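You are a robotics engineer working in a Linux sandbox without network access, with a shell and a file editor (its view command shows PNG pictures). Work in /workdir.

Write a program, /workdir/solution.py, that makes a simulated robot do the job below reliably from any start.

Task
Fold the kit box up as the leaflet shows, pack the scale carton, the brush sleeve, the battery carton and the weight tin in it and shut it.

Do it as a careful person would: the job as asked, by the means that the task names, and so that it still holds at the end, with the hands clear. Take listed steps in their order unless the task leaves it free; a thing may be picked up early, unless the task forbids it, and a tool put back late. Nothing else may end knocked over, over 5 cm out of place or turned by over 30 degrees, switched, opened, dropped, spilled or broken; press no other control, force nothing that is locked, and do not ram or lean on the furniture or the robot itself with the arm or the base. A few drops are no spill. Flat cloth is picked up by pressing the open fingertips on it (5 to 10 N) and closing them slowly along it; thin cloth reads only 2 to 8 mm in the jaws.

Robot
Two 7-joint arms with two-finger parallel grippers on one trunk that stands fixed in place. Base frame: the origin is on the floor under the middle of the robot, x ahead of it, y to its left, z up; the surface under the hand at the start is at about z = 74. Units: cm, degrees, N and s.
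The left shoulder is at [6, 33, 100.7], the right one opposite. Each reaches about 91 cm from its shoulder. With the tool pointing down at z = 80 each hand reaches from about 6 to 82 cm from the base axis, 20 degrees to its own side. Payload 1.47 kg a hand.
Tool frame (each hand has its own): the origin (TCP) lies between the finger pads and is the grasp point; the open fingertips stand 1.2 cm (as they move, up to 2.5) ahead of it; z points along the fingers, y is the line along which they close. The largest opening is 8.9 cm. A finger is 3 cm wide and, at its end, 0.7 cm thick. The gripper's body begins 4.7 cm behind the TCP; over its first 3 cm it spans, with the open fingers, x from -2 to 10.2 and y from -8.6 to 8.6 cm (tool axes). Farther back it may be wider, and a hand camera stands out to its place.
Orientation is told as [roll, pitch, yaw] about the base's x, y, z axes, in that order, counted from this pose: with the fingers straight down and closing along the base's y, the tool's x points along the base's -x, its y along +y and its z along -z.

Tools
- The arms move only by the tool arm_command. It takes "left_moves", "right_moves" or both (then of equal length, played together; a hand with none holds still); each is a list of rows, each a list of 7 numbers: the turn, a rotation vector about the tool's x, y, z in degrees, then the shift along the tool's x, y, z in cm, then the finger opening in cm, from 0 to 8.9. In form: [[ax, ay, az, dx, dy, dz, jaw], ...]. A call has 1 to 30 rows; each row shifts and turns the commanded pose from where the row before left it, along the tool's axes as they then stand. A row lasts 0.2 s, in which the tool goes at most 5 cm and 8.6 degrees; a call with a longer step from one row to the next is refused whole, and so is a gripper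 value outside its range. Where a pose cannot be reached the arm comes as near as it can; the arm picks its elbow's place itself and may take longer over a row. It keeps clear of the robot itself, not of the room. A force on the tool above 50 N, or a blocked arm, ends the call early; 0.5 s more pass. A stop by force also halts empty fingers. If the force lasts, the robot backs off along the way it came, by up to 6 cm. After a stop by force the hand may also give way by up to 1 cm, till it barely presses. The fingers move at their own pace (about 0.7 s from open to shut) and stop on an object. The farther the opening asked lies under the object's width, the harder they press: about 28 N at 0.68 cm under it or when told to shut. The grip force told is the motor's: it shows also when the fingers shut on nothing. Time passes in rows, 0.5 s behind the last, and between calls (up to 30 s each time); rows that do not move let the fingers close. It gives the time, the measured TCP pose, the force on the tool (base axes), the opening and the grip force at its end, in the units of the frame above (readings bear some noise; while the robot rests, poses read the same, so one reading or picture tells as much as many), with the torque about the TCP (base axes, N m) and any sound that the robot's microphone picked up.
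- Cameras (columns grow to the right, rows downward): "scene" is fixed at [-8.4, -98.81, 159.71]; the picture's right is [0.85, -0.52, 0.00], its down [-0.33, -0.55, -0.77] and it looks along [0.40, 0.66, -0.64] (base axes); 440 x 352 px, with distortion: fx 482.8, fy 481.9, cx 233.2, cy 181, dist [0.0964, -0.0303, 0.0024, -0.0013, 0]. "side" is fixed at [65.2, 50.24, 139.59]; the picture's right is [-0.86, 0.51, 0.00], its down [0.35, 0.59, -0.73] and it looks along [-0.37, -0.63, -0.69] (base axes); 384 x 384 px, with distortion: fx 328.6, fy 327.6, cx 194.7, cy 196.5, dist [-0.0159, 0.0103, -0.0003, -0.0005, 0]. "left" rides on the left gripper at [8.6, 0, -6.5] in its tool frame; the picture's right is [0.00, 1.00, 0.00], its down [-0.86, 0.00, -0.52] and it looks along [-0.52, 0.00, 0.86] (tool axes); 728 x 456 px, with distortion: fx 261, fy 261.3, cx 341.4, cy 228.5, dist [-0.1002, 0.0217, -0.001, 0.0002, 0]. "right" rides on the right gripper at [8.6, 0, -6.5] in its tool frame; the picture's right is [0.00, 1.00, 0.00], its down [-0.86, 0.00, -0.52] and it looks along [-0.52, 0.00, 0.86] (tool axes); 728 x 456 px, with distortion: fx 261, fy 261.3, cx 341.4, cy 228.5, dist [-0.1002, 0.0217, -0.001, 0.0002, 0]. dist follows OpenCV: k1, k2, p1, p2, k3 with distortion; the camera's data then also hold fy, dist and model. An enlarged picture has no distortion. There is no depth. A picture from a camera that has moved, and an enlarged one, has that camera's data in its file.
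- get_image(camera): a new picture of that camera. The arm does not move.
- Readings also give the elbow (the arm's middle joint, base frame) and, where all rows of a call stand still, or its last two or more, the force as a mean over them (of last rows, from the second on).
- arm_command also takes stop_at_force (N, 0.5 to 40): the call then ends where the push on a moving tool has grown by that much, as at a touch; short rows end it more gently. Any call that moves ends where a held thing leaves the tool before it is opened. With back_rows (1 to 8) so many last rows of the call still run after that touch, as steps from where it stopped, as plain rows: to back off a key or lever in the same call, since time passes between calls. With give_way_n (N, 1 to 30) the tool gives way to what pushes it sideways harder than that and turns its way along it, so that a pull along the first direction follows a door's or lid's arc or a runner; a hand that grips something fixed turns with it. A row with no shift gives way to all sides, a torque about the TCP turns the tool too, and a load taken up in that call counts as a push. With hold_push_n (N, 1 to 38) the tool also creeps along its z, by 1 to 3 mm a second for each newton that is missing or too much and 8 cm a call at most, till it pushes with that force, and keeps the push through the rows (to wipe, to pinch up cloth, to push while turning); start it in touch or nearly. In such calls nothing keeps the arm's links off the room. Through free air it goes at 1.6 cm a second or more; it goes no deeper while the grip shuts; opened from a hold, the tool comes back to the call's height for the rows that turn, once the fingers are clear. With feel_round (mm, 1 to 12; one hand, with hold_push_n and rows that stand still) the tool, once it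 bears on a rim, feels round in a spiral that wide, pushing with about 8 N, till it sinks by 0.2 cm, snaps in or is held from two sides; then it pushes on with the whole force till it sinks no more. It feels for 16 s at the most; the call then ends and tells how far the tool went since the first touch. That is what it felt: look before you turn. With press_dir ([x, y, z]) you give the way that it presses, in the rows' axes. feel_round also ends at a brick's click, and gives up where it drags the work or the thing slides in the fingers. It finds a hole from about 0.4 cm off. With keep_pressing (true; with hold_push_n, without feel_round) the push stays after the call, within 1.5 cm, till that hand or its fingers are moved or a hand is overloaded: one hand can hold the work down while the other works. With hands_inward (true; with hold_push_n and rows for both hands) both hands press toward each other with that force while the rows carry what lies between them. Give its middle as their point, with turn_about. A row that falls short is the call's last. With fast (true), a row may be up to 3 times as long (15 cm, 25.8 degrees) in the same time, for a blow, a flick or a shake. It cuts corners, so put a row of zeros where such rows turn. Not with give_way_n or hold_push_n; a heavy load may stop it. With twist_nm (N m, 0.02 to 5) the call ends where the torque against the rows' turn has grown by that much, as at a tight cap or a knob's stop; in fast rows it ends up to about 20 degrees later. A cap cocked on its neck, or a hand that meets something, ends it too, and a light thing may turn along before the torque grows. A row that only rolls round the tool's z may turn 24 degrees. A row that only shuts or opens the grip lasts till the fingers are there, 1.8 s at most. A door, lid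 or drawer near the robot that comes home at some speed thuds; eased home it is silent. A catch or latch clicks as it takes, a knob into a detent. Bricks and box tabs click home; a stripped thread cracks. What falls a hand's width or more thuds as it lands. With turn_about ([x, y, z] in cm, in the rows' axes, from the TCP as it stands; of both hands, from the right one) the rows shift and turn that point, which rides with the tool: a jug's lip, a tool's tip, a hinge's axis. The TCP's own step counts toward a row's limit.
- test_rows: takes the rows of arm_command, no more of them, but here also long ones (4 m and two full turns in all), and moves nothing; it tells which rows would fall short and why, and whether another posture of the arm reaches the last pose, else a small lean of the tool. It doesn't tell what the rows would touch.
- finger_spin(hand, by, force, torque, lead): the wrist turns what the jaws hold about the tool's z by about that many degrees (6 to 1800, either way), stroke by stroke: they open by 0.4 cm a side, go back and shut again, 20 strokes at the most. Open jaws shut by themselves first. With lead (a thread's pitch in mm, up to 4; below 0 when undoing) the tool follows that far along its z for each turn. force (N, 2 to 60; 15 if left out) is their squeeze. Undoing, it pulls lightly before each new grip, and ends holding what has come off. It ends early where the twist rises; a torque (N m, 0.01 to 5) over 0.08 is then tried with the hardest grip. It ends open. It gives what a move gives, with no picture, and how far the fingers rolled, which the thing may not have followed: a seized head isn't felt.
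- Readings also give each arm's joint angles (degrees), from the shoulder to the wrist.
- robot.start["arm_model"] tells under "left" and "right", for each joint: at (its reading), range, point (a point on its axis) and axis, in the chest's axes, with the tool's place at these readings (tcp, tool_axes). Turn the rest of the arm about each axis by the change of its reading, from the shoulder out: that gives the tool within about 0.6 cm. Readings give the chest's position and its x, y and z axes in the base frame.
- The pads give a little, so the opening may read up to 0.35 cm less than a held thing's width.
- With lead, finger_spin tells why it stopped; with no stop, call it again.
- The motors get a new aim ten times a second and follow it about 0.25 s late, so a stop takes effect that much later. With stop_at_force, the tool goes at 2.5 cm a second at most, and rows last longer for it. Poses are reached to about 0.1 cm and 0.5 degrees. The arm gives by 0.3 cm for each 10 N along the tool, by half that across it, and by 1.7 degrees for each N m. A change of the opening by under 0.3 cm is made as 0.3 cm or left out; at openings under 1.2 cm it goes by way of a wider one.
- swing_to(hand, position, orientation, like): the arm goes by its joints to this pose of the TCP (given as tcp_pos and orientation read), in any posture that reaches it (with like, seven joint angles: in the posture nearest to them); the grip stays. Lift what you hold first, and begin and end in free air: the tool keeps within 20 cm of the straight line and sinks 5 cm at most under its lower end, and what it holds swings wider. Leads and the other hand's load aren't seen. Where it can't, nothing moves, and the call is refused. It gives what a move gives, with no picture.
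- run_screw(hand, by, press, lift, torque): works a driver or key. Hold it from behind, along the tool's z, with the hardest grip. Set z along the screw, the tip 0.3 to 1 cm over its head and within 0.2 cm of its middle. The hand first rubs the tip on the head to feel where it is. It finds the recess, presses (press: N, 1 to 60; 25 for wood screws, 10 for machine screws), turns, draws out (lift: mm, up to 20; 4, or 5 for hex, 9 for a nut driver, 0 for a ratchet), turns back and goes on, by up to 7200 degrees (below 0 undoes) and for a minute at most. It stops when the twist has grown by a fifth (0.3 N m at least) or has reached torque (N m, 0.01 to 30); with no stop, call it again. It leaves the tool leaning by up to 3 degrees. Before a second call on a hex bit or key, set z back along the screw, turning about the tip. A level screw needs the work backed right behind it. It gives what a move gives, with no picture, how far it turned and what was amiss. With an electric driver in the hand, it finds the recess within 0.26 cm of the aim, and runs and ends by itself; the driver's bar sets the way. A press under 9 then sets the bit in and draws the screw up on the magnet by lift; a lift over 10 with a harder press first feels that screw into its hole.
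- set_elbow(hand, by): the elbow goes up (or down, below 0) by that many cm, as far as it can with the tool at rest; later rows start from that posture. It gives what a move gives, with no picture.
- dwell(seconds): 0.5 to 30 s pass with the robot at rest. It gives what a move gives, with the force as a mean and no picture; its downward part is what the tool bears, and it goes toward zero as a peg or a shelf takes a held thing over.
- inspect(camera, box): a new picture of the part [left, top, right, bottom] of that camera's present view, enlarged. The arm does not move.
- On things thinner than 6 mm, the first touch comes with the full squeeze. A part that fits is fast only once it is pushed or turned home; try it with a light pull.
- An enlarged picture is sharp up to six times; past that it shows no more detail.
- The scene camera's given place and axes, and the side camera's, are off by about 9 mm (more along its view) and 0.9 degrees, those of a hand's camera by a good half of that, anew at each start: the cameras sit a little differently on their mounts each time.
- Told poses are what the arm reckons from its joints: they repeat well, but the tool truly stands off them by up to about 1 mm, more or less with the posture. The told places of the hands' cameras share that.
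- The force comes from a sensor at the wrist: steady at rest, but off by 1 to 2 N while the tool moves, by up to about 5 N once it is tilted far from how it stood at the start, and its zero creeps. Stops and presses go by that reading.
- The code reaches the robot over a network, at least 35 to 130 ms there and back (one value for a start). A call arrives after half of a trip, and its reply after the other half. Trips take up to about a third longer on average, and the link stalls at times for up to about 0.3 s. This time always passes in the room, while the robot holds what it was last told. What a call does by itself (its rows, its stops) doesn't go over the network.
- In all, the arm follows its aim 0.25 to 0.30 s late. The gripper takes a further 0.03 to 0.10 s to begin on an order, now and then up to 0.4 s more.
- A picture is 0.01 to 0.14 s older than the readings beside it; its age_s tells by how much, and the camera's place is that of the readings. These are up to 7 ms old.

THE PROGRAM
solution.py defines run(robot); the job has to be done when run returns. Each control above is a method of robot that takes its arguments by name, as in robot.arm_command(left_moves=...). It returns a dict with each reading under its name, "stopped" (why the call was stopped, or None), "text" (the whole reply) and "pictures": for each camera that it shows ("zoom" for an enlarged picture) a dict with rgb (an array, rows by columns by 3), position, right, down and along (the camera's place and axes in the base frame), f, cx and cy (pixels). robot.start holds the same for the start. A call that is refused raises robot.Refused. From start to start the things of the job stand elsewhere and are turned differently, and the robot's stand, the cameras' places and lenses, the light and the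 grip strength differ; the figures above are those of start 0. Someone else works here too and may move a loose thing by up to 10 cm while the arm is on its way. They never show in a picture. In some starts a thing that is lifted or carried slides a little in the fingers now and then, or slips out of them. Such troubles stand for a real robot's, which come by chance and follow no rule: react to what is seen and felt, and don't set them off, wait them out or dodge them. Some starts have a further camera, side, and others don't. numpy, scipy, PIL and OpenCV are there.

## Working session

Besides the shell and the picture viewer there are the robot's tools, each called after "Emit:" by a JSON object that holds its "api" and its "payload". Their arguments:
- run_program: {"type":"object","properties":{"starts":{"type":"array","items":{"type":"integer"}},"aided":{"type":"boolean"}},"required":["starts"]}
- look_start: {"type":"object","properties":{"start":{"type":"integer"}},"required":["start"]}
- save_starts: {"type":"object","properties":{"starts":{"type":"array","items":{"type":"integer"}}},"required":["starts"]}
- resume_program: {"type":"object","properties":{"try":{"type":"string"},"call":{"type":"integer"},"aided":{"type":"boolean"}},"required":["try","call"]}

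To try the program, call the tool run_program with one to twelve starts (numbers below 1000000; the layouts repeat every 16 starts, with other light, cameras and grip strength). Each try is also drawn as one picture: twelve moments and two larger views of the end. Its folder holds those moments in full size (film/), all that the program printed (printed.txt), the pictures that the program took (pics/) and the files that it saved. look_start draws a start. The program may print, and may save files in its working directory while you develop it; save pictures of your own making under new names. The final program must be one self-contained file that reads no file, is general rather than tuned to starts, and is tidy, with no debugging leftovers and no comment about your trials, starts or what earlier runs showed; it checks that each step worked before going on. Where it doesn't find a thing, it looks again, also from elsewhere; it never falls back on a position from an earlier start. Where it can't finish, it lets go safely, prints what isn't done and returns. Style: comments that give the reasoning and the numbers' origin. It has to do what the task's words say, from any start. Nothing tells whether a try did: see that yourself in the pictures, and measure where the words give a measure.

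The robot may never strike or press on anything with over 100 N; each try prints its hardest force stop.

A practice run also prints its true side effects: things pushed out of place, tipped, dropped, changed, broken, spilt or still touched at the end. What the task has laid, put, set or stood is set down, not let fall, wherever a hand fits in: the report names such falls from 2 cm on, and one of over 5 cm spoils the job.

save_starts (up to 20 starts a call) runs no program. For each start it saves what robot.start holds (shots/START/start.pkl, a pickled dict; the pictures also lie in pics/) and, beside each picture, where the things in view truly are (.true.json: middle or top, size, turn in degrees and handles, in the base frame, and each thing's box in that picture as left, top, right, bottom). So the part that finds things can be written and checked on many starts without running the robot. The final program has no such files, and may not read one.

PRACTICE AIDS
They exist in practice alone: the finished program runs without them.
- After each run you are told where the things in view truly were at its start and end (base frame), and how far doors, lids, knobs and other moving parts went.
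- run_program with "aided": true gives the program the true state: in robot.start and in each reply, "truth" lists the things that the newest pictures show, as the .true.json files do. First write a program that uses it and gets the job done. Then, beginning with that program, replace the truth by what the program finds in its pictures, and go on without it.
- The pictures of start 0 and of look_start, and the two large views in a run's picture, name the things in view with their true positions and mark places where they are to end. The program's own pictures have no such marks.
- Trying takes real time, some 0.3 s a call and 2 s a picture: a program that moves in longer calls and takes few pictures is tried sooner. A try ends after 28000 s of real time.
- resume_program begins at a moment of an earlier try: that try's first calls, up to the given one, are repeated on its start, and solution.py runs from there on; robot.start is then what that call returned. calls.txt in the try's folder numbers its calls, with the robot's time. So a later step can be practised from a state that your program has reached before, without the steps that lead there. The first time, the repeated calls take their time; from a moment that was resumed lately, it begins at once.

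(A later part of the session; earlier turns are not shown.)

View /workdir/v/m.png

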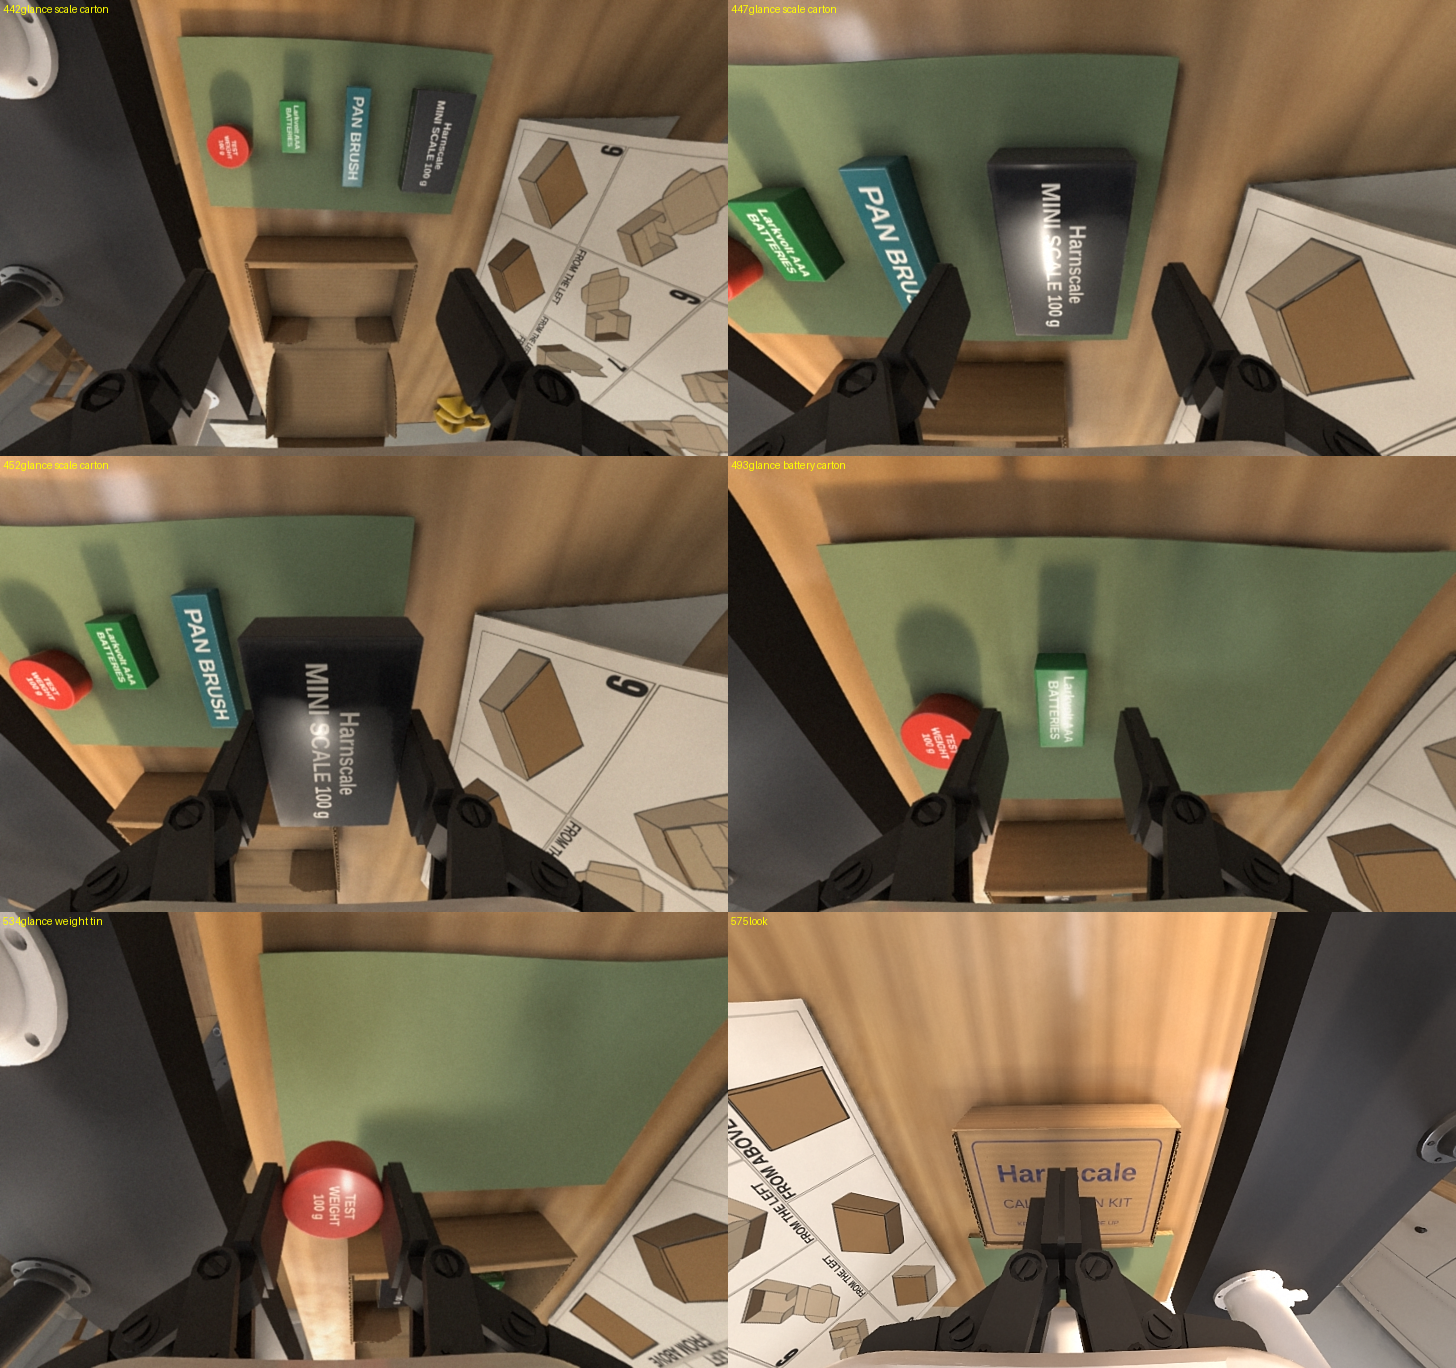

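```bash
cd /workdir && ls && wc -l src/* && cat mk2.sh dev.py
```

```text
__pycache__
clear.py
dev.py
exp
last.sh
lay.py
lg.py
lib.py
mk.sh
mk2.sh
mont.py
off.py
pics
runs
shots
show.py
solution.py
src
start0
t2.py
t3.py
t4.py
t5.py
t_flat.py
v
vis.py
   95 src/a_geom.py
  135 src/b_robot.py
   73 src/c_box.py
  218 src/d1_view.py
   48 src/d2_eyes.py
  368 src/e_steps.py
   42 src/f_pack.py
  979 total
#!/bin/sh
cd /workdir; cat src/*.py dev.py "$@" > solution.py; python3 -m py_compile solution.py


# ---- development hooks
import pickle, sys, os
from PIL import Image
TRUTH = {}
NAMES = {'near side': 'right side', 'far side': 'left side', 'near wing': 'right lid wing', 'far wing': 'left lid wing', 'flap': 'lid flap',
         'near front ear': 'right front ear', 'far front ear': 'left front ear', 'near back ear': 'right back ear', 'far back ear': 'left back ear'}
def true_pose():
    t = TRUTH['kit box']; pose = vec(*t['centre'][:2], (t['yaw'] + 360) % 360 - 180)
    return pose
def true_angles():
    return {n: TRUTH['kit box ' + NAMES.get(n, n)]['now'] for n in CREASES if 'kit box ' + NAMES.get(n, n) in TRUTH}
LOG = open('log.txt', 'w'); COUNT = [0, 0]; TOLD = {}; JOB = []
def say(*a): print(*a, file=LOG, flush=True)
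def record(job, hand, p, tag):
    COUNT[1] += 1; box = getattr(job, 'box', None)
    pickle.dump(dict(p, tag=tag, hand=hand.name, truth=dict(TRUTH), call=COUNT[0], mount=hand.mount, state=box and (box.pose.copy(), dict(box.angles)), jaws=(job.left.jaw, job.right.jaw),
                     read={k: v for k, v in job.link.reading.items() if k.startswith(('left_', 'right_'))}), open(f'p{COUNT[0]:04d}.pkl', 'wb'))
_call = Link.call
def call(self, control, **kw):
    r = _call(self, control, **kw); COUNT[0] += 1
    for t in r.get('truth') or []: TRUTH[t['name']] = t
    f = sys._getframe(1); names = []
    while f:
        if isinstance(f.f_locals.get('self'), Eyes):
            if not JOB: JOB.append(f.f_locals['self'])
            names.append(f'{f.f_code.co_name}:{f.f_lineno}')
        f = f.f_back
    box = getattr(JOB[0], 'box', None) if JOB else None
    out = f"{COUNT[0]} t{self.reading['time']:.0f} {names[0] if names else ''} {control if control != 'arm_command' else ''}"
    for h in (self.left, self.right):
        if h.name + '_moves' in kw or control == 'dwell' and norm(h.force) > 2:
            p, F = (box.local(h.pose[0]), h.force @ box.axes) if box else (h.pose[0], h.force)
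            out += f" {h.name[0].upper()}({p[0]:.1f} {p[1]:.1f} {p[2]:.1f}) F({F[0]:.0f} {F[1]:.0f} {F[2]:.0f}) w{h.width}"
    if 'kit box' in TRUTH:
        now = {''.join(w[0] for w in n.split()) if ' ' in n else n: round(a) for n, a in true_angles().items()}
        now = {**{(n.replace('near ', 'n').replace('far ', 'f').replace('front ear', 'fe').replace('back ear', 'be').replace('front wall', 'fw').replace('wall top', 'wt').replace('inner wall', 'iw').replace('back wall', 'bw')): round(a) for n, a in true_angles().items()}}
        now['box'] = ','.join(f'{x:g}' for x in true_pose()) + (f"/{TRUTH['kit box']['tilt']}" if TRUTH['kit box']['tilt'] else '')
        for n in GOODS:
            if n in TRUTH: now[n.split()[0]] = ','.join(f'{x:g}' for x in (*TRUTH[n]['centre'], TRUTH[n]['yaw'], TRUTH[n]['tilt']))
        out += ''.join(f' {k}={v}' for k, v in now.items() if TOLD.get(k, 0) != v); TOLD.update(now)
    if r.get('stopped'): out += ' STOP ' + r['stopped'][:90].replace('stopped in ', '').replace('the force on the tool changed by as much as was asked', 'touch').split(';')[0]
    if r.get('heard'): out += f" HEARD {r['heard']}"
    for k in r:
        if 'out of reach' in k: out += f' SHORT {r[k]}'
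    say(out)
    return r
Link.call = call
```

```bash
cd /workdir && cat src/a_geom.py src/b_robot.py src/c_box.py
```

```text
"""Fold the kit box, pack the four goods and shut it.

Units are cm, degrees and N. Most poses are given in the box's frame: its origin is on the table
under the middle of the box's floor, v points to the front wall (the robot's left once the blank
lies straight) and u to the far side wall (away from the robot).
"""
import re

import cv2
import numpy as np
from scipy.ndimage import gaussian_filter1d
from scipy.optimize import least_squares, minimize
from scipy.spatial.transform import Rotation

TABLE = 74.0
CARD = 0.3
U, V, UP = np.eye(3)


class Failed(Exception):
    """A step did not work and cannot be put right."""


# ---------------------------------------------------------------------------------- geometry

def vec(*a):
    return np.array(a, float)


def norm(v):
    return np.linalg.norm(v, axis=-1)


def unit(v):
    return v / np.maximum(norm(v), 1e-9)[..., None]


def sin(a):
    return np.sin(np.radians(a))


def cos(a):
    return np.cos(np.radians(a))


def rot(axis, degrees):
    return Rotation.from_rotvec(unit(axis) * np.radians(degrees)).as_matrix()


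def heading(v):
    return np.degrees(np.arctan2(v[1], v[0]))


def rising(e, angle):
    """The level direction e, raised by an angle."""
    return e * cos(angle) + UP * sin(angle)


def sweep(start, end, step):
    """Evenly spaced values from start to end, both included."""
    return np.linspace(start, end, int(np.ceil(abs(end - start) / step)) + 1)


def tool(camera, lean_to=U, lean=0.0):
    """Tool axes: fingers down, camera on the given side, then the wrist leant toward lean_to."""
    return rot(np.cross(UP, lean_to), lean) @ np.stack([camera, np.cross(-UP, camera), -UP], 1)


def tip_ahead(jaw):
    """How far the fingertips stand ahead of the TCP: they swing on links 5.5 long."""
    return np.sqrt(5.5 ** 2 - (jaw / 2 - 0.9) ** 2) - 2.99


def tip_points(jaw, fingers=(-1, 1)):
    """Fingertips in tool axes: pads 3.2 x 0.6 with round corners, and a bar behind each."""
    z = tip_ahead(jaw)
    pads = [(s * (1.2 + 0.4 * sin(a)), f * (jaw / 2 + t), z - 0.4 + 0.4 * cos(a))
            for f in fingers for s in (-1, 1) for t in (0, 0.6) for a in (0, 22, 45, 68, 90)]
    return np.array(pads + [(s * 0.8, f * (jaw / 2 + 1.3), z - 0.8)
                            for f in fingers for s in (-1, 1)])


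def foremost(points, direction, softness=0.12):
    """Where a set of points first meets a plane that it moves toward; smooth as it turns."""
    depth = points @ direction
    weight = np.exp((depth - depth.max()) / softness)
    middle = weight @ points / weight.sum()
    return middle + direction * (depth.max() - middle @ direction)


def touching(point, normal, axes):
    """The pose in which the shut fingertips touch a surface at this point."""
    return point - foremost(tip_points(0) @ axes.T, -normal), axes, 0.0


# -------------------------------------------------------------------------------------- arms

class Link:
    """The robot, its latest readings and its two hands."""

    def __init__(self, robot):
        self.robot, self.reading, self.heard = robot, robot.start, ''
        self.left, self.right = Hand(self, 'left', 1), Hand(self, 'right', -1)

    def call(self, control, **arguments):
        reply = getattr(self.robot, control)(**arguments)
        if 'left_tcp_pos' in reply:
            self.reading = reply
        self.heard += str(reply.get('heard') or '')
        return reply

    def dwell(self, seconds):
        self.call('dwell', seconds=seconds)

    def play(self, paths, step=4.0, may_stop=False, **options):
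        """Take hands through their lists of (position, axes, opening); tell what stopped them."""
        poses = {hand: [(*hand.aim, hand.jaw)] for hand in paths}
        for goals in zip(*paths.values()):
            legs = [(poses[hand], *poses[hand][-1], *goal) for hand, goal in zip(paths, goals)]
            turns = [Rotation.from_matrix(r0.T @ r1).as_rotvec() for _, _, r0, _, _, r1, _ in legs]
            longest = max(norm(p1 - p0) for _, p0, _, _, p1, _, _ in legs)
            count = max(1, int(np.ceil(max(longest / step, np.degrees(norm(turns).max()) / 8) - 1e-6)))
            for (out, p0, r0, j0, p1, _, j1), turn in zip(legs, turns):
                out += [(p0 + (p1 - p0) * t, r0 @ Rotation.from_rotvec(turn * t).as_matrix(),
                         j0 if j1 is None else j1) for t in np.arange(1, count + 1) / count]
        done, total = 0, len(next(iter(poses.values()))) - 1
        while done < total:
            end = min(done + 30, total)
            moves = {hand.name + '_moves': [
                [*map(float, Rotation.from_matrix(r0.T @ r1).as_rotvec(degrees=True)),
                 *map(float, r0.T @ (p1 - p0)), float(jaw)]
                for (p0, r0, _), (p1, r1, jaw) in zip(poses[hand][done:end], poses[hand][done + 1:])]
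                for hand in paths}
            reply = self.call('arm_command', **moves, **options)
            stopped = reply['stopped']
            short = [key for key in reply if 'out of reach' in key]
            for hand in paths:
                hand.aim, hand.jaw = poses[hand][end][:2], poses[hand][end][2]
                if stopped or short or 'hold_push_n' in options:
                    hand.aim = hand.pose
            if short:
                raise Failed(short[0])
            if stopped and 'left the tool' in stopped and not may_stop:
                # Card that slips off the empty fingers reads as a lost load: just go on.
                rest = done + int(re.search(r'row (\d+)', stopped).group(1))
                return self.play({hand: poses[hand][rest:] for hand in paths}, step, **options)
            if stopped and not (may_stop or 'stop_at_force' in options):
                raise Failed(stopped)
            if stopped:
                return stopped
            done = end
        return None


class Hand:
    def __init__(self, link, name, side):
        self.link, self.name, self.side = link, name, side
        self.aim, self.jaw = self.pose, float(np.clip(self.width, 0, 8.9))
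        self.mount = np.zeros(6)    # the camera's error: shift and turn in its own axes

    @property
    def pose(self):
        reading = self.link.reading
        turn = Rotation.from_euler('xyz', reading[self.name + '_orientation'], degrees=True)
        return vec(*reading[self.name + '_tcp_pos']), turn.as_matrix() @ tool(-U)

    @property
    def force(self):
        return vec(*self.link.reading[self.name + '_force'])

    @property
    def width(self):
        return self.link.reading[self.name + '_grip_width']

    def follow(self, path, **options):
        return self.link.play({self: path}, **options)

    def move(self, position, axes=None, jaw=None, **options):
        return self.follow([(position, self.aim[1] if axes is None else axes, jaw)], **options)

    def shift(self, by, **options):
        return self.move(self.aim[0] + by, **options)

    def grip(self, jaw):
        self.move(self.aim[0], jaw=jaw, may_stop=True)

    def pushing(self, force, direction=-UP):
        """The options for a call that keeps up a push along a direction of the base frame."""
        return dict(hold_push_n=force, press_dir=[float(x) for x in self.aim[1].T @ direction])

    def press(self, force, rows, **options):
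        """Press down where the hand stands."""
        return self.follow([(*self.aim, None)] * rows, **self.pushing(force), **options)

    def come_off(self, by):
        """Leave a contact. A push leaves the robot's aim off the tool, so take it up anew."""
        self.shift(by, may_stop=True)
        self.aim = self.pose

    def travel(self, position, axes, jaw=None):
        """A move through free air. The last joint ends where the camera points at the shoulder,
        so the hand rolls the other way round."""
        def split(p, r):
            axis = np.cross(-UP, r[:, 2])
            lean = unit(axis) * np.arctan2(norm(axis), -r[2, 2])
            stop = heading(vec(6, 33 * self.side, 0) - p) % 360
            return lean, stop + (heading(Rotation.from_rotvec(-lean).apply(r[:, 0])) - stop) % 360

        start = self.aim[0]
        (lean0, roll0), (lean1, roll1) = split(*self.aim), split(position, axes)
        turn = abs(roll1 - roll0) + np.degrees(norm(lean1 - lean0))
        path = [(start + (position - start) * t,
                 Rotation.from_rotvec(lean0 + (lean1 - lean0) * t).as_matrix()
                 @ tool(rot(UP, roll0 + (roll1 - roll0) * t) @ U), jaw)
                for t in sweep(0, 1, 1 / max(1, norm(position - start) / 3.5, turn / 7.9))[1:]]
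        self.follow(path)
        self.aim = self.pose    # small errors add up from call to call: free air shows them
        self.move(position, axes)

    def home(self):
        """Take up the plain posture, elbow over the shoulder, from which all later moves start."""
        try:
            self.move(vec(40, self.aim[0][1], 106), jaw=8.9)
        except Failed:
            pass    # a joint at its end: the swing frees it
        self.link.call('swing_to', hand=self.name, position=[40, 33 * self.side, 104],
                       orientation=[0, 0, 180], like=[0, -25, 0, 128, 0, 77, 0])
        self.aim = self.pose


# ----------------------------------------------------------------------------- the box's model

def mirrored(*half):
    return [*half, *[(-u, v) for u, v in reversed(half)]]


# Each panel of the flat blank, measured from pictures: what it hangs on, and its outline, whose
# last and first corner are the ends of its crease.
PANELS = {
    'floor': (None, mirrored((9.65, -7.65), (9.65, 7.65))),
    'front wall': ('floor', mirrored((9.75, 7.65), (9.75, 12.98))),
    'wall top': ('front wall', mirrored((9.6, 12.98), (9.6, 13.67))),
    'inner wall': ('wall top', mirrored((9.3, 13.67), (9.05, 18.87))),
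    'back wall': ('floor', mirrored((9.75, -7.63), (9.75, -12.93))),
    'lid': ('back wall', mirrored((9.15, -12.93), (9.15, -27.2))),
    'flap': ('lid', mirrored((8.5, -27.2), (7.4, -31.7))),
}
SIDES = {'near': -1, 'far': 1}
for where, s in SIDES.items():
    PANELS[where + ' side'] = 'floor', [(s * 9.65, -7.33), (s * 15, -7.33), (s * 15, 7.33), (s * 9.65, 7.33)]
    PANELS[where + ' wing'] = 'lid', [(s * u, v) for u, v in (
        (9.15, -13.4), (11.3, -14.9), (12.75, -16.5), (13.5, -18.5), (13.5, -24.8), (9.15, -26.5))]
    for end, t in (('front', 1), ('back', -1)):
        PANELS[f'{where} {end} ear'] = where + ' side', [(s * u, t * v) for u, v in (
            (9.9, 7.33), (9.9, 13.25), (13.85, 13.25), (14.85, 11.3), (14.85, 7.33))]


def crease_of(name):
    """A point of a panel's crease, the direction in which the panel leaves it, and its length."""
    outline = np.array([(*corner, CARD / 2) for corner in PANELS[name][1]])
    middle, along = (outline[0] + outline[-1]) / 2, unit(outline[0] - outline[-1])
    out = np.cross(along, UP)
    out *= np.sign(out @ (outline.mean(0) - middle))
    return middle, out, ((outline - middle) @ out).max()


CREASES = {name: crease_of(name) for name in PANELS if name != 'floor'}


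class Box:
    """Where the box stands (x, y, yaw) and how far each of its creases is folded."""

    def __init__(self, pose):
        self.pose = vec(*pose)
        self.angles = dict.fromkeys(CREASES, 0.0)

    @property
    def axes(self):
        return rot(UP, self.pose[2])

    def at(self, *point):
        point = point[0] if len(point) == 1 else vec(*point)
        return vec(*self.pose[:2], TABLE) + point @ self.axes.T

    def local(self, point):
        return (point - self.at(0, 0, 0)) @ self.axes

    def put(self, position, axes, jaw=None):
        return self.at(position), self.axes @ axes, jaw

    def path(self, poses):
        return [self.put(*pose) for pose in poses]

    def folded(self, name, changed={}):
        """The turn and shift that take a panel from the flat blank to where it stands."""
        if name == 'floor':
            return np.eye(3), np.zeros(3)
        turn, shift = self.folded(PANELS[name][0], changed)
        point, out, _ = CREASES[name]
        own = rot(np.cross(out, UP), changed.get(name, self.angles[name]))
        return turn @ own, shift + turn @ (point - own @ point)
```

```bash
cd /workdir && cat src/d1_view.py src/d2_eyes.py
```

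```text
# ---------------------------------------------------------------------------------- pictures

def hand_spheres(jaw):
    """A gripper as balls (x, y, z, radius) in tool axes: fingers, knuckles, body, then camera."""
    balls = [(0, jaw / 2 + 0.5, tip_ahead(jaw) - 1.3, 1.8), (0, jaw / 2 + 1, -1.5, 1.9),
             (0, 3.3 + 0.3 * jaw, -3.7, 2.4), (0, 2.5, -7, 3.4), (0, 2, -12, 4.2)]
    return np.array(balls + [(x, -y, z, r) for x, y, z, r in balls]
                    + [(0, 0, -17, 5), (0, 0, -23, 5.5), (-4.5, 0, -10, 2.7), (9.4, 0, -8.2, 2.6)])


class View:
    """One picture of a hand's camera, with the hands that may hide something in it."""
    OFFSETS = np.arange(-60, 61) * 0.05     # cm across a line at which its surroundings are read

    def __init__(self, picture, hand):
        self.picture, self.hand, self.rgb = picture, hand, picture['rgb']
        # Logarithms make contrasts independent of the light, and blue survives overexposure.
        self.log = np.log(self.rgb.astype(np.float32) + 10)
        self.grey = self.log.mean(2)
        balls = []
        for each in (hand.link.left, hand.link.right):
            own = hand_spheres(each.width)[:-1 if each is hand else None]
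            balls.append(np.c_[each.pose[0] + own[:, :3] @ each.pose[1].T, own[:, 3]])
        self.balls = np.vstack(balls)
        self.correct(hand.mount)

    def correct(self, mount):
        axes = np.array([self.picture[key] for key in ('right', 'down', 'along')]).T
        self.eye = vec(*self.picture['position']) + axes @ mount[:3]
        self.axes = axes @ Rotation.from_rotvec(mount[3:], degrees=True).as_matrix()

    def project(self, points):
        lens, d = self.picture, (points - self.eye) @ self.axes
        x, y = (d[..., i] / np.maximum(d[..., 2], 1e-3) for i in (0, 1))
        k1, k2, p1, p2, k3 = lens.get('dist', [0] * 5)
        r2 = np.minimum(x * x + y * y, 9)
        gain = 1 + r2 * (k1 + r2 * (k2 + r2 * k3))
        return np.stack([lens['f'] * (x * gain + 2 * p1 * x * y + p2 * (r2 + 2 * x * x)) + lens['cx'],
                         lens.get('fy', lens['f']) * (y * gain + p1 * (r2 + 2 * y * y) + 2 * p2 * x * y)
                         + lens['cy']], -1)

    def sample(self, image, points):
        """An image's values at a 2-D array of points."""
        pixels = self.project(points).astype(np.float32)
        return cv2.remap(image, pixels, None, cv2.INTER_LINEAR, borderMode=cv2.BORDER_REPLICATE)

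    def shows(self, points):
        """Which points lie inside the picture and behind no hand."""
        pixels = self.project(points)
        seen = ((pixels > 4) & (pixels < vec(*self.grey.shape[::-1]) - 5)).all(-1)
        way, far = unit(points - self.eye), norm(points - self.eye)
        for *centre, radius in self.balls:
            along = way @ (centre - self.eye)
            seen &= (along < 0) | (along > far) | (norm(centre - self.eye) ** 2 - along ** 2 > radius ** 2)
        return seen

    def evidence(self, points, runs, dark):
        """For short pieces of line: the direction across each, and how much the picture looks like
        that line (below 1, about 0 by chance) at each offset. Flat creases and slots are dark
        lines; any other edge shows as a change of brightness."""
        across = unit(np.cross(runs, points - self.eye))
        strips = (points[:, None, None] + across[:, None, None] * self.OFFSETS[:, None, None]
                  + runs[:, None, None] * np.linspace(-0.45, 0.45, 8)[:, None])
        profile = self.sample(self.grey, strips.reshape(len(points), -1, 3))
        profile = profile.reshape(len(points), -1, 8).mean(2)
        soft = gaussian_filter1d(profile, 1.6, axis=1)
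        line = np.maximum(np.minimum(np.roll(soft, 8, 1), np.roll(soft, -8, 1)) - soft, 0)
        edge = 6 * gaussian_filter1d(np.abs(gaussian_filter1d(profile, 1.0, axis=1, order=1)), 2.5, axis=1)
        strength = np.where(dark[:, None], line / (line + 0.04), edge / (edge + 0.12))
        return across, strength - gaussian_filter1d(strength, 14, axis=1)


# ------------------------------------------------------------------------------ seeing the box

def pieces(start, end):
    """A line cut into pieces of about 2 cm: their middles and their runs."""
    count = max(1, round(norm(end - start) / 2))
    return [(start + (end - start) * (k + 0.5) / count, (end - start) / count) for k in range(count)]


def panel_lines(name):
    """A panel's pieces of line as middles, runs, and kinds: cut edge, crease or slot."""
    corners = [vec(*corner, CARD / 2) for corner in PANELS[name][1]]
    if name == 'floor':
        lines = [(vec(s * 3.45, 7.05, CARD), vec(s * 7, 7.05, CARD), 'slot') for s in (-1, 1)]
    else:
        lines = [(corners[-1], corners[0], 'crease')]
        joints = [CREASES[child][0] for child in CREASES if PANELS[child][0] == name]
        lines += [(a, b, 'cut') for a, b in zip(corners, corners[1:]) if norm(b - a) > 1
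                  and not any(norm((a + b) / 2 - joint) < 0.5 for joint in joints)]
    return [np.array(column) for column in zip(*[
        (*piece, kind) for a, b, kind in lines for piece in pieces(a, b)])]


LINES = {name: panel_lines(name) for name in PANELS}


def box_lines(box, view, names=PANELS, changed={}):
    """The pieces of line of these panels that the view should show: middles, runs, and which of
    them are dark lines."""
    eye = box.local(view.eye)
    folded = {name: box.folded(name, changed) for name in PANELS}
    found = []
    for name in names:
        middles, runs, kinds = LINES[name]
        turn, shift = folded[name]
        middles, dark = middles @ turn.T + shift, kinds == 'slot'
        if name != 'floor':
            # A crease shows at the card's surface: inside the fold or outside, as the eye stands.
            crease = kinds == 'crease'
            faces = np.array([turn[:, 2], folded[PANELS[name][0]][0][:, 2]])
            inside = (faces @ (eye - middles[0]) > 0).all()
            middles[crease] += (1 if inside else -1) * CARD / 2 * faces.sum(0) / max(1 + faces[0] @ faces[1], 0.7)
            dark |= crease & (faces[0] @ faces[1] > cos(15))
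        found.append((middles, runs @ turn.T, dark))
    middles, runs, dark = map(np.concatenate, zip(*found))
    seen = view.shows(box.at(middles)) & (norm(np.cross(unit(runs), unit(middles - eye))) > 0.35)
    for name, (turn, shift) in folded.items():
        start, end = (eye - shift) @ turn, (middles - shift) @ turn
        part = (CARD / 2 - start[2]) / np.where(np.abs(end[:, 2] - start[2]) < 1e-6, 1e-6, end[:, 2] - start[2])
        hit = (start + (end - start) * part[:, None])[:, None, :2] - PANELS[name][1]
        sides = np.roll(PANELS[name][1], -1, 0) - PANELS[name][1]
        turning = np.sign(sides[:, 0] * hit[..., 1] - sides[:, 1] * hit[..., 0])
        seen &= ~((np.abs(turning.sum(1)) == len(sides)) & (part > 0) & ((1 - part) * norm(end - start) > 0.7))
    return box.at(middles[seen]), runs[seen] @ box.axes.T, dark[seen]


def search_blank(view):
    """Find the flat blank anywhere on the table by its creases and slots: (score, pose)."""
    scale = 4       # pixels a cm
    masks = np.zeros((2, 32 * scale, 46 * scale), np.float32)
    for middles, runs, kinds in LINES.values():
        for middle, run in zip(middles[kinds != 'cut'], runs[kinds != 'cut']):
            ends = [tuple(int(round(x)) for x in ((middle + k * run)[1::-1] + (30, 16)) * scale) for k in (-0.5, 0.5)]
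            cv2.line(masks[int(abs(run[1]) > abs(run[0]))], *ends, 1)
    u, v = np.meshgrid(np.arange(-36, 36, 1 / scale), np.arange(-52, 38, 1 / scale), indexing='ij')
    best = 0, None
    for yaw in sweep(-51, 51, 1.5):
        points = Box((43, -16, yaw)).at(np.stack([u, v, np.full_like(u, CARD)], -1))
        grey, score = view.sample(view.grey, points), 0
        for k in (0, 1):
            soft = gaussian_filter1d(gaussian_filter1d(grey, 0.6 * scale, axis=k), 0.15 * scale, axis=1 - k)
            line = np.minimum(np.roll(soft, 2, 1 - k), np.roll(soft, -2, 1 - k)) - soft
            score = score + cv2.matchTemplate(np.clip(line / 0.03, 0, 1), masks[k], cv2.TM_CCORR)
        i, j = np.unravel_index(score.argmax(), score.shape)
        if score[i, j] / masks.sum() > best[0]:
            best = score[i, j] / masks.sum(), (*points[i + 16 * scale, j + 30 * scale, :2], yaw)
    return best


def calibrate(box, views, hands):
    """Fit the flat blank's pose and the errors of both cameras' mounts to several views. The errors
    turn with the hand while the blank stays, which tells them apart."""
    def apply(x):
        box.pose = x[:3].copy()
        for hand, mount in zip(hands, x[3:].reshape(-1, 6)):
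            hand.mount = mount.copy()
        for view in views:
            view.correct(view.hand.mount)

    x = np.r_[box.pose, np.zeros(12)]
    for window in (1.2, 0.6, 0.3):
        apply(x)
        marks = []
        for view in views:
            points, runs, dark = box_lines(box, view)
            points, runs = points[dark], runs[dark]
            across, table = view.evidence(points, runs, dark[dark])
            table[:, np.abs(View.OFFSETS) > window] = 0
            found = view.project(points + across * View.OFFSETS[table.argmax(1), None])
            run = unit(view.project(points + runs / 10) - view.project(points))
            normal = run[:, ::-1] * (1, -1) * norm(points - view.eye)[:, None] / view.picture['f']
            good = table.max(1) > 0.15
            marks.append((box.local(points[good]), found[good], normal[good]))

        def misses(x):
            apply(x)
            # Lines are found to about 0.06 cm; mounts are off by less than 0.8 cm and degrees.
            return np.concatenate([((view.project(box.at(points)) - found) * normal).sum(1) / 0.06
                                   for view, (points, found, normal) in zip(views, marks)] + [x[3:] / 0.8])

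        x = least_squares(misses, x, loss='cauchy', f_scale=1 + 2 * window).x
    apply(x)


def fit_pose(box, view, reach):
    """Move the box by up to reach cm to where its lines fit the view best; give the mean evidence."""
    points, runs, dark = box_lines(box, view)
    if len(points) < 10:
        return 0.0
    across, table = view.evidence(points, runs, dark)
    arm = points - box.at(0, 0, 0)
    effect = np.c_[across[:, :2], (np.cross(UP, arm) * across).sum(1) * np.radians(1)]
    change = np.zeros(3)
    for span in (reach, 0.2):
        steps = np.linspace(-span, span, 17)
        tries = change + np.stack(np.meshgrid(steps, steps, steps * 3), -1).reshape(-1, 3)
        index = np.rint(tries @ effect.T / 0.05).astype(int).clip(-50, 50) + 60
        scores = table[np.arange(len(points)), index].mean(1)
        change = tries[scores.argmax()]
    box.pose = box.pose + change
    return scores.max()


def fit_angle(box, view, name, low, high):
    """Set a crease to the angle at which the panels that hang on it fit the view best."""
    moved = [name]
    for other, (parent, _) in PANELS.items():
        if parent in moved:
            moved.append(other)
    angles, scores = sweep(low, high, 1), []
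    for angle in angles:
        points, runs, dark = box_lines(box, view, moved, {name: angle})
        scores.append(view.evidence(points, runs, dark)[1][:, 60].sum() if len(points) else 0)
    box.angles[name] = angles[np.argmax(scores)]
    return max(scores)


GOODS = {'scale carton': ((10, 5.6, 2.1), (-3.8, -0.3), 0), 'brush sleeve': ((9.6, 2.2, 1.7), (1.9, -0.3), 0),
         'battery carton': ((4.8, 2.4, 1.7), (6.0, -3.1), 90), 'weight tin': ((4.2, 4.2, 1.9), (6.0, 1.9), 90)}


class Eyes:
    def __init__(self, robot):
        self.link = Link(robot)
        self.left, self.right = self.link.left, self.link.right

    def snap(self, hand, tag):
        p = self.link.call('get_image', camera=hand.name)['pictures'][hand.name]
        record(self, hand, p, tag)

    def survey(self):
        for hand in (self.right, self.left):
            hand.home()
        for hand, y in ((self.right, -18), (self.left, -2)):
            for x, dy, camera in ((42, -6 * hand.side, -V * hand.side), (50, 0, U), (42, 6 * hand.side, V * hand.side)):
                hand.travel(vec(x, y + dy, 104), tool(camera))
                self.snap(hand, 'survey')
            hand.travel(vec(40, 36 * hand.side, 104), tool(V * hand.side))
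        self.box = Box(true_pose())
        t = TRUTH['goods board']
        self.board = vec(*t['centre'])
        self.leaflet_x = FOOT[int(np.argmin([norm(self.box.pose[:2] - k[:2]) for k in FOOT]))][2]
        e = rot(UP, t['yaw'] % 180) @ U
        self.board_y = self.board[1] - 8.5 / e[1] - (self.leaflet_x - 20 - self.board[0]) * e[0] / e[1]

    def look(self, hand, u, v, camera, height=18, scan={}):
        hand.travel(*self.box.put(vec(u, v, height), tool(camera)))
        self.snap(hand, 'look ' + ','.join(scan))
        self.box.pose = true_pose()
        self.box.angles.update(true_angles())

    def find(self, name):
        self.left.travel(vec(self.board[0], self.board[1] - 2, 96), tool(V), 8.9)
        return self.glance(name)

    def glance(self, name):
        self.snap(self.left, 'glance ' + name)
        t = TRUTH[name]
        return vec(*t['centre'][:2], 74.9), t['yaw']


FOOT = np.array([(37.5, -12.6, 62), (48.1, -22.7, 64.5), (47.2, -19.6, 67.5), (45.6, -14.4, 73), (46.3, -10.5, 65), (39.7, -18.9, 66), (35.8, -7.3, 58.8), (46.5, -15.5, 65),
                 (43.6, -17, 59.5), (49.1, -16.9, 69.5), (43.1, -18.7, 63), (39.6, -18.1, 62), (46.6, -11.2, 63), (46, -13.6, 68), (38.4, -25.4, 68), (43.2, -17.9, 63.5)])
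```

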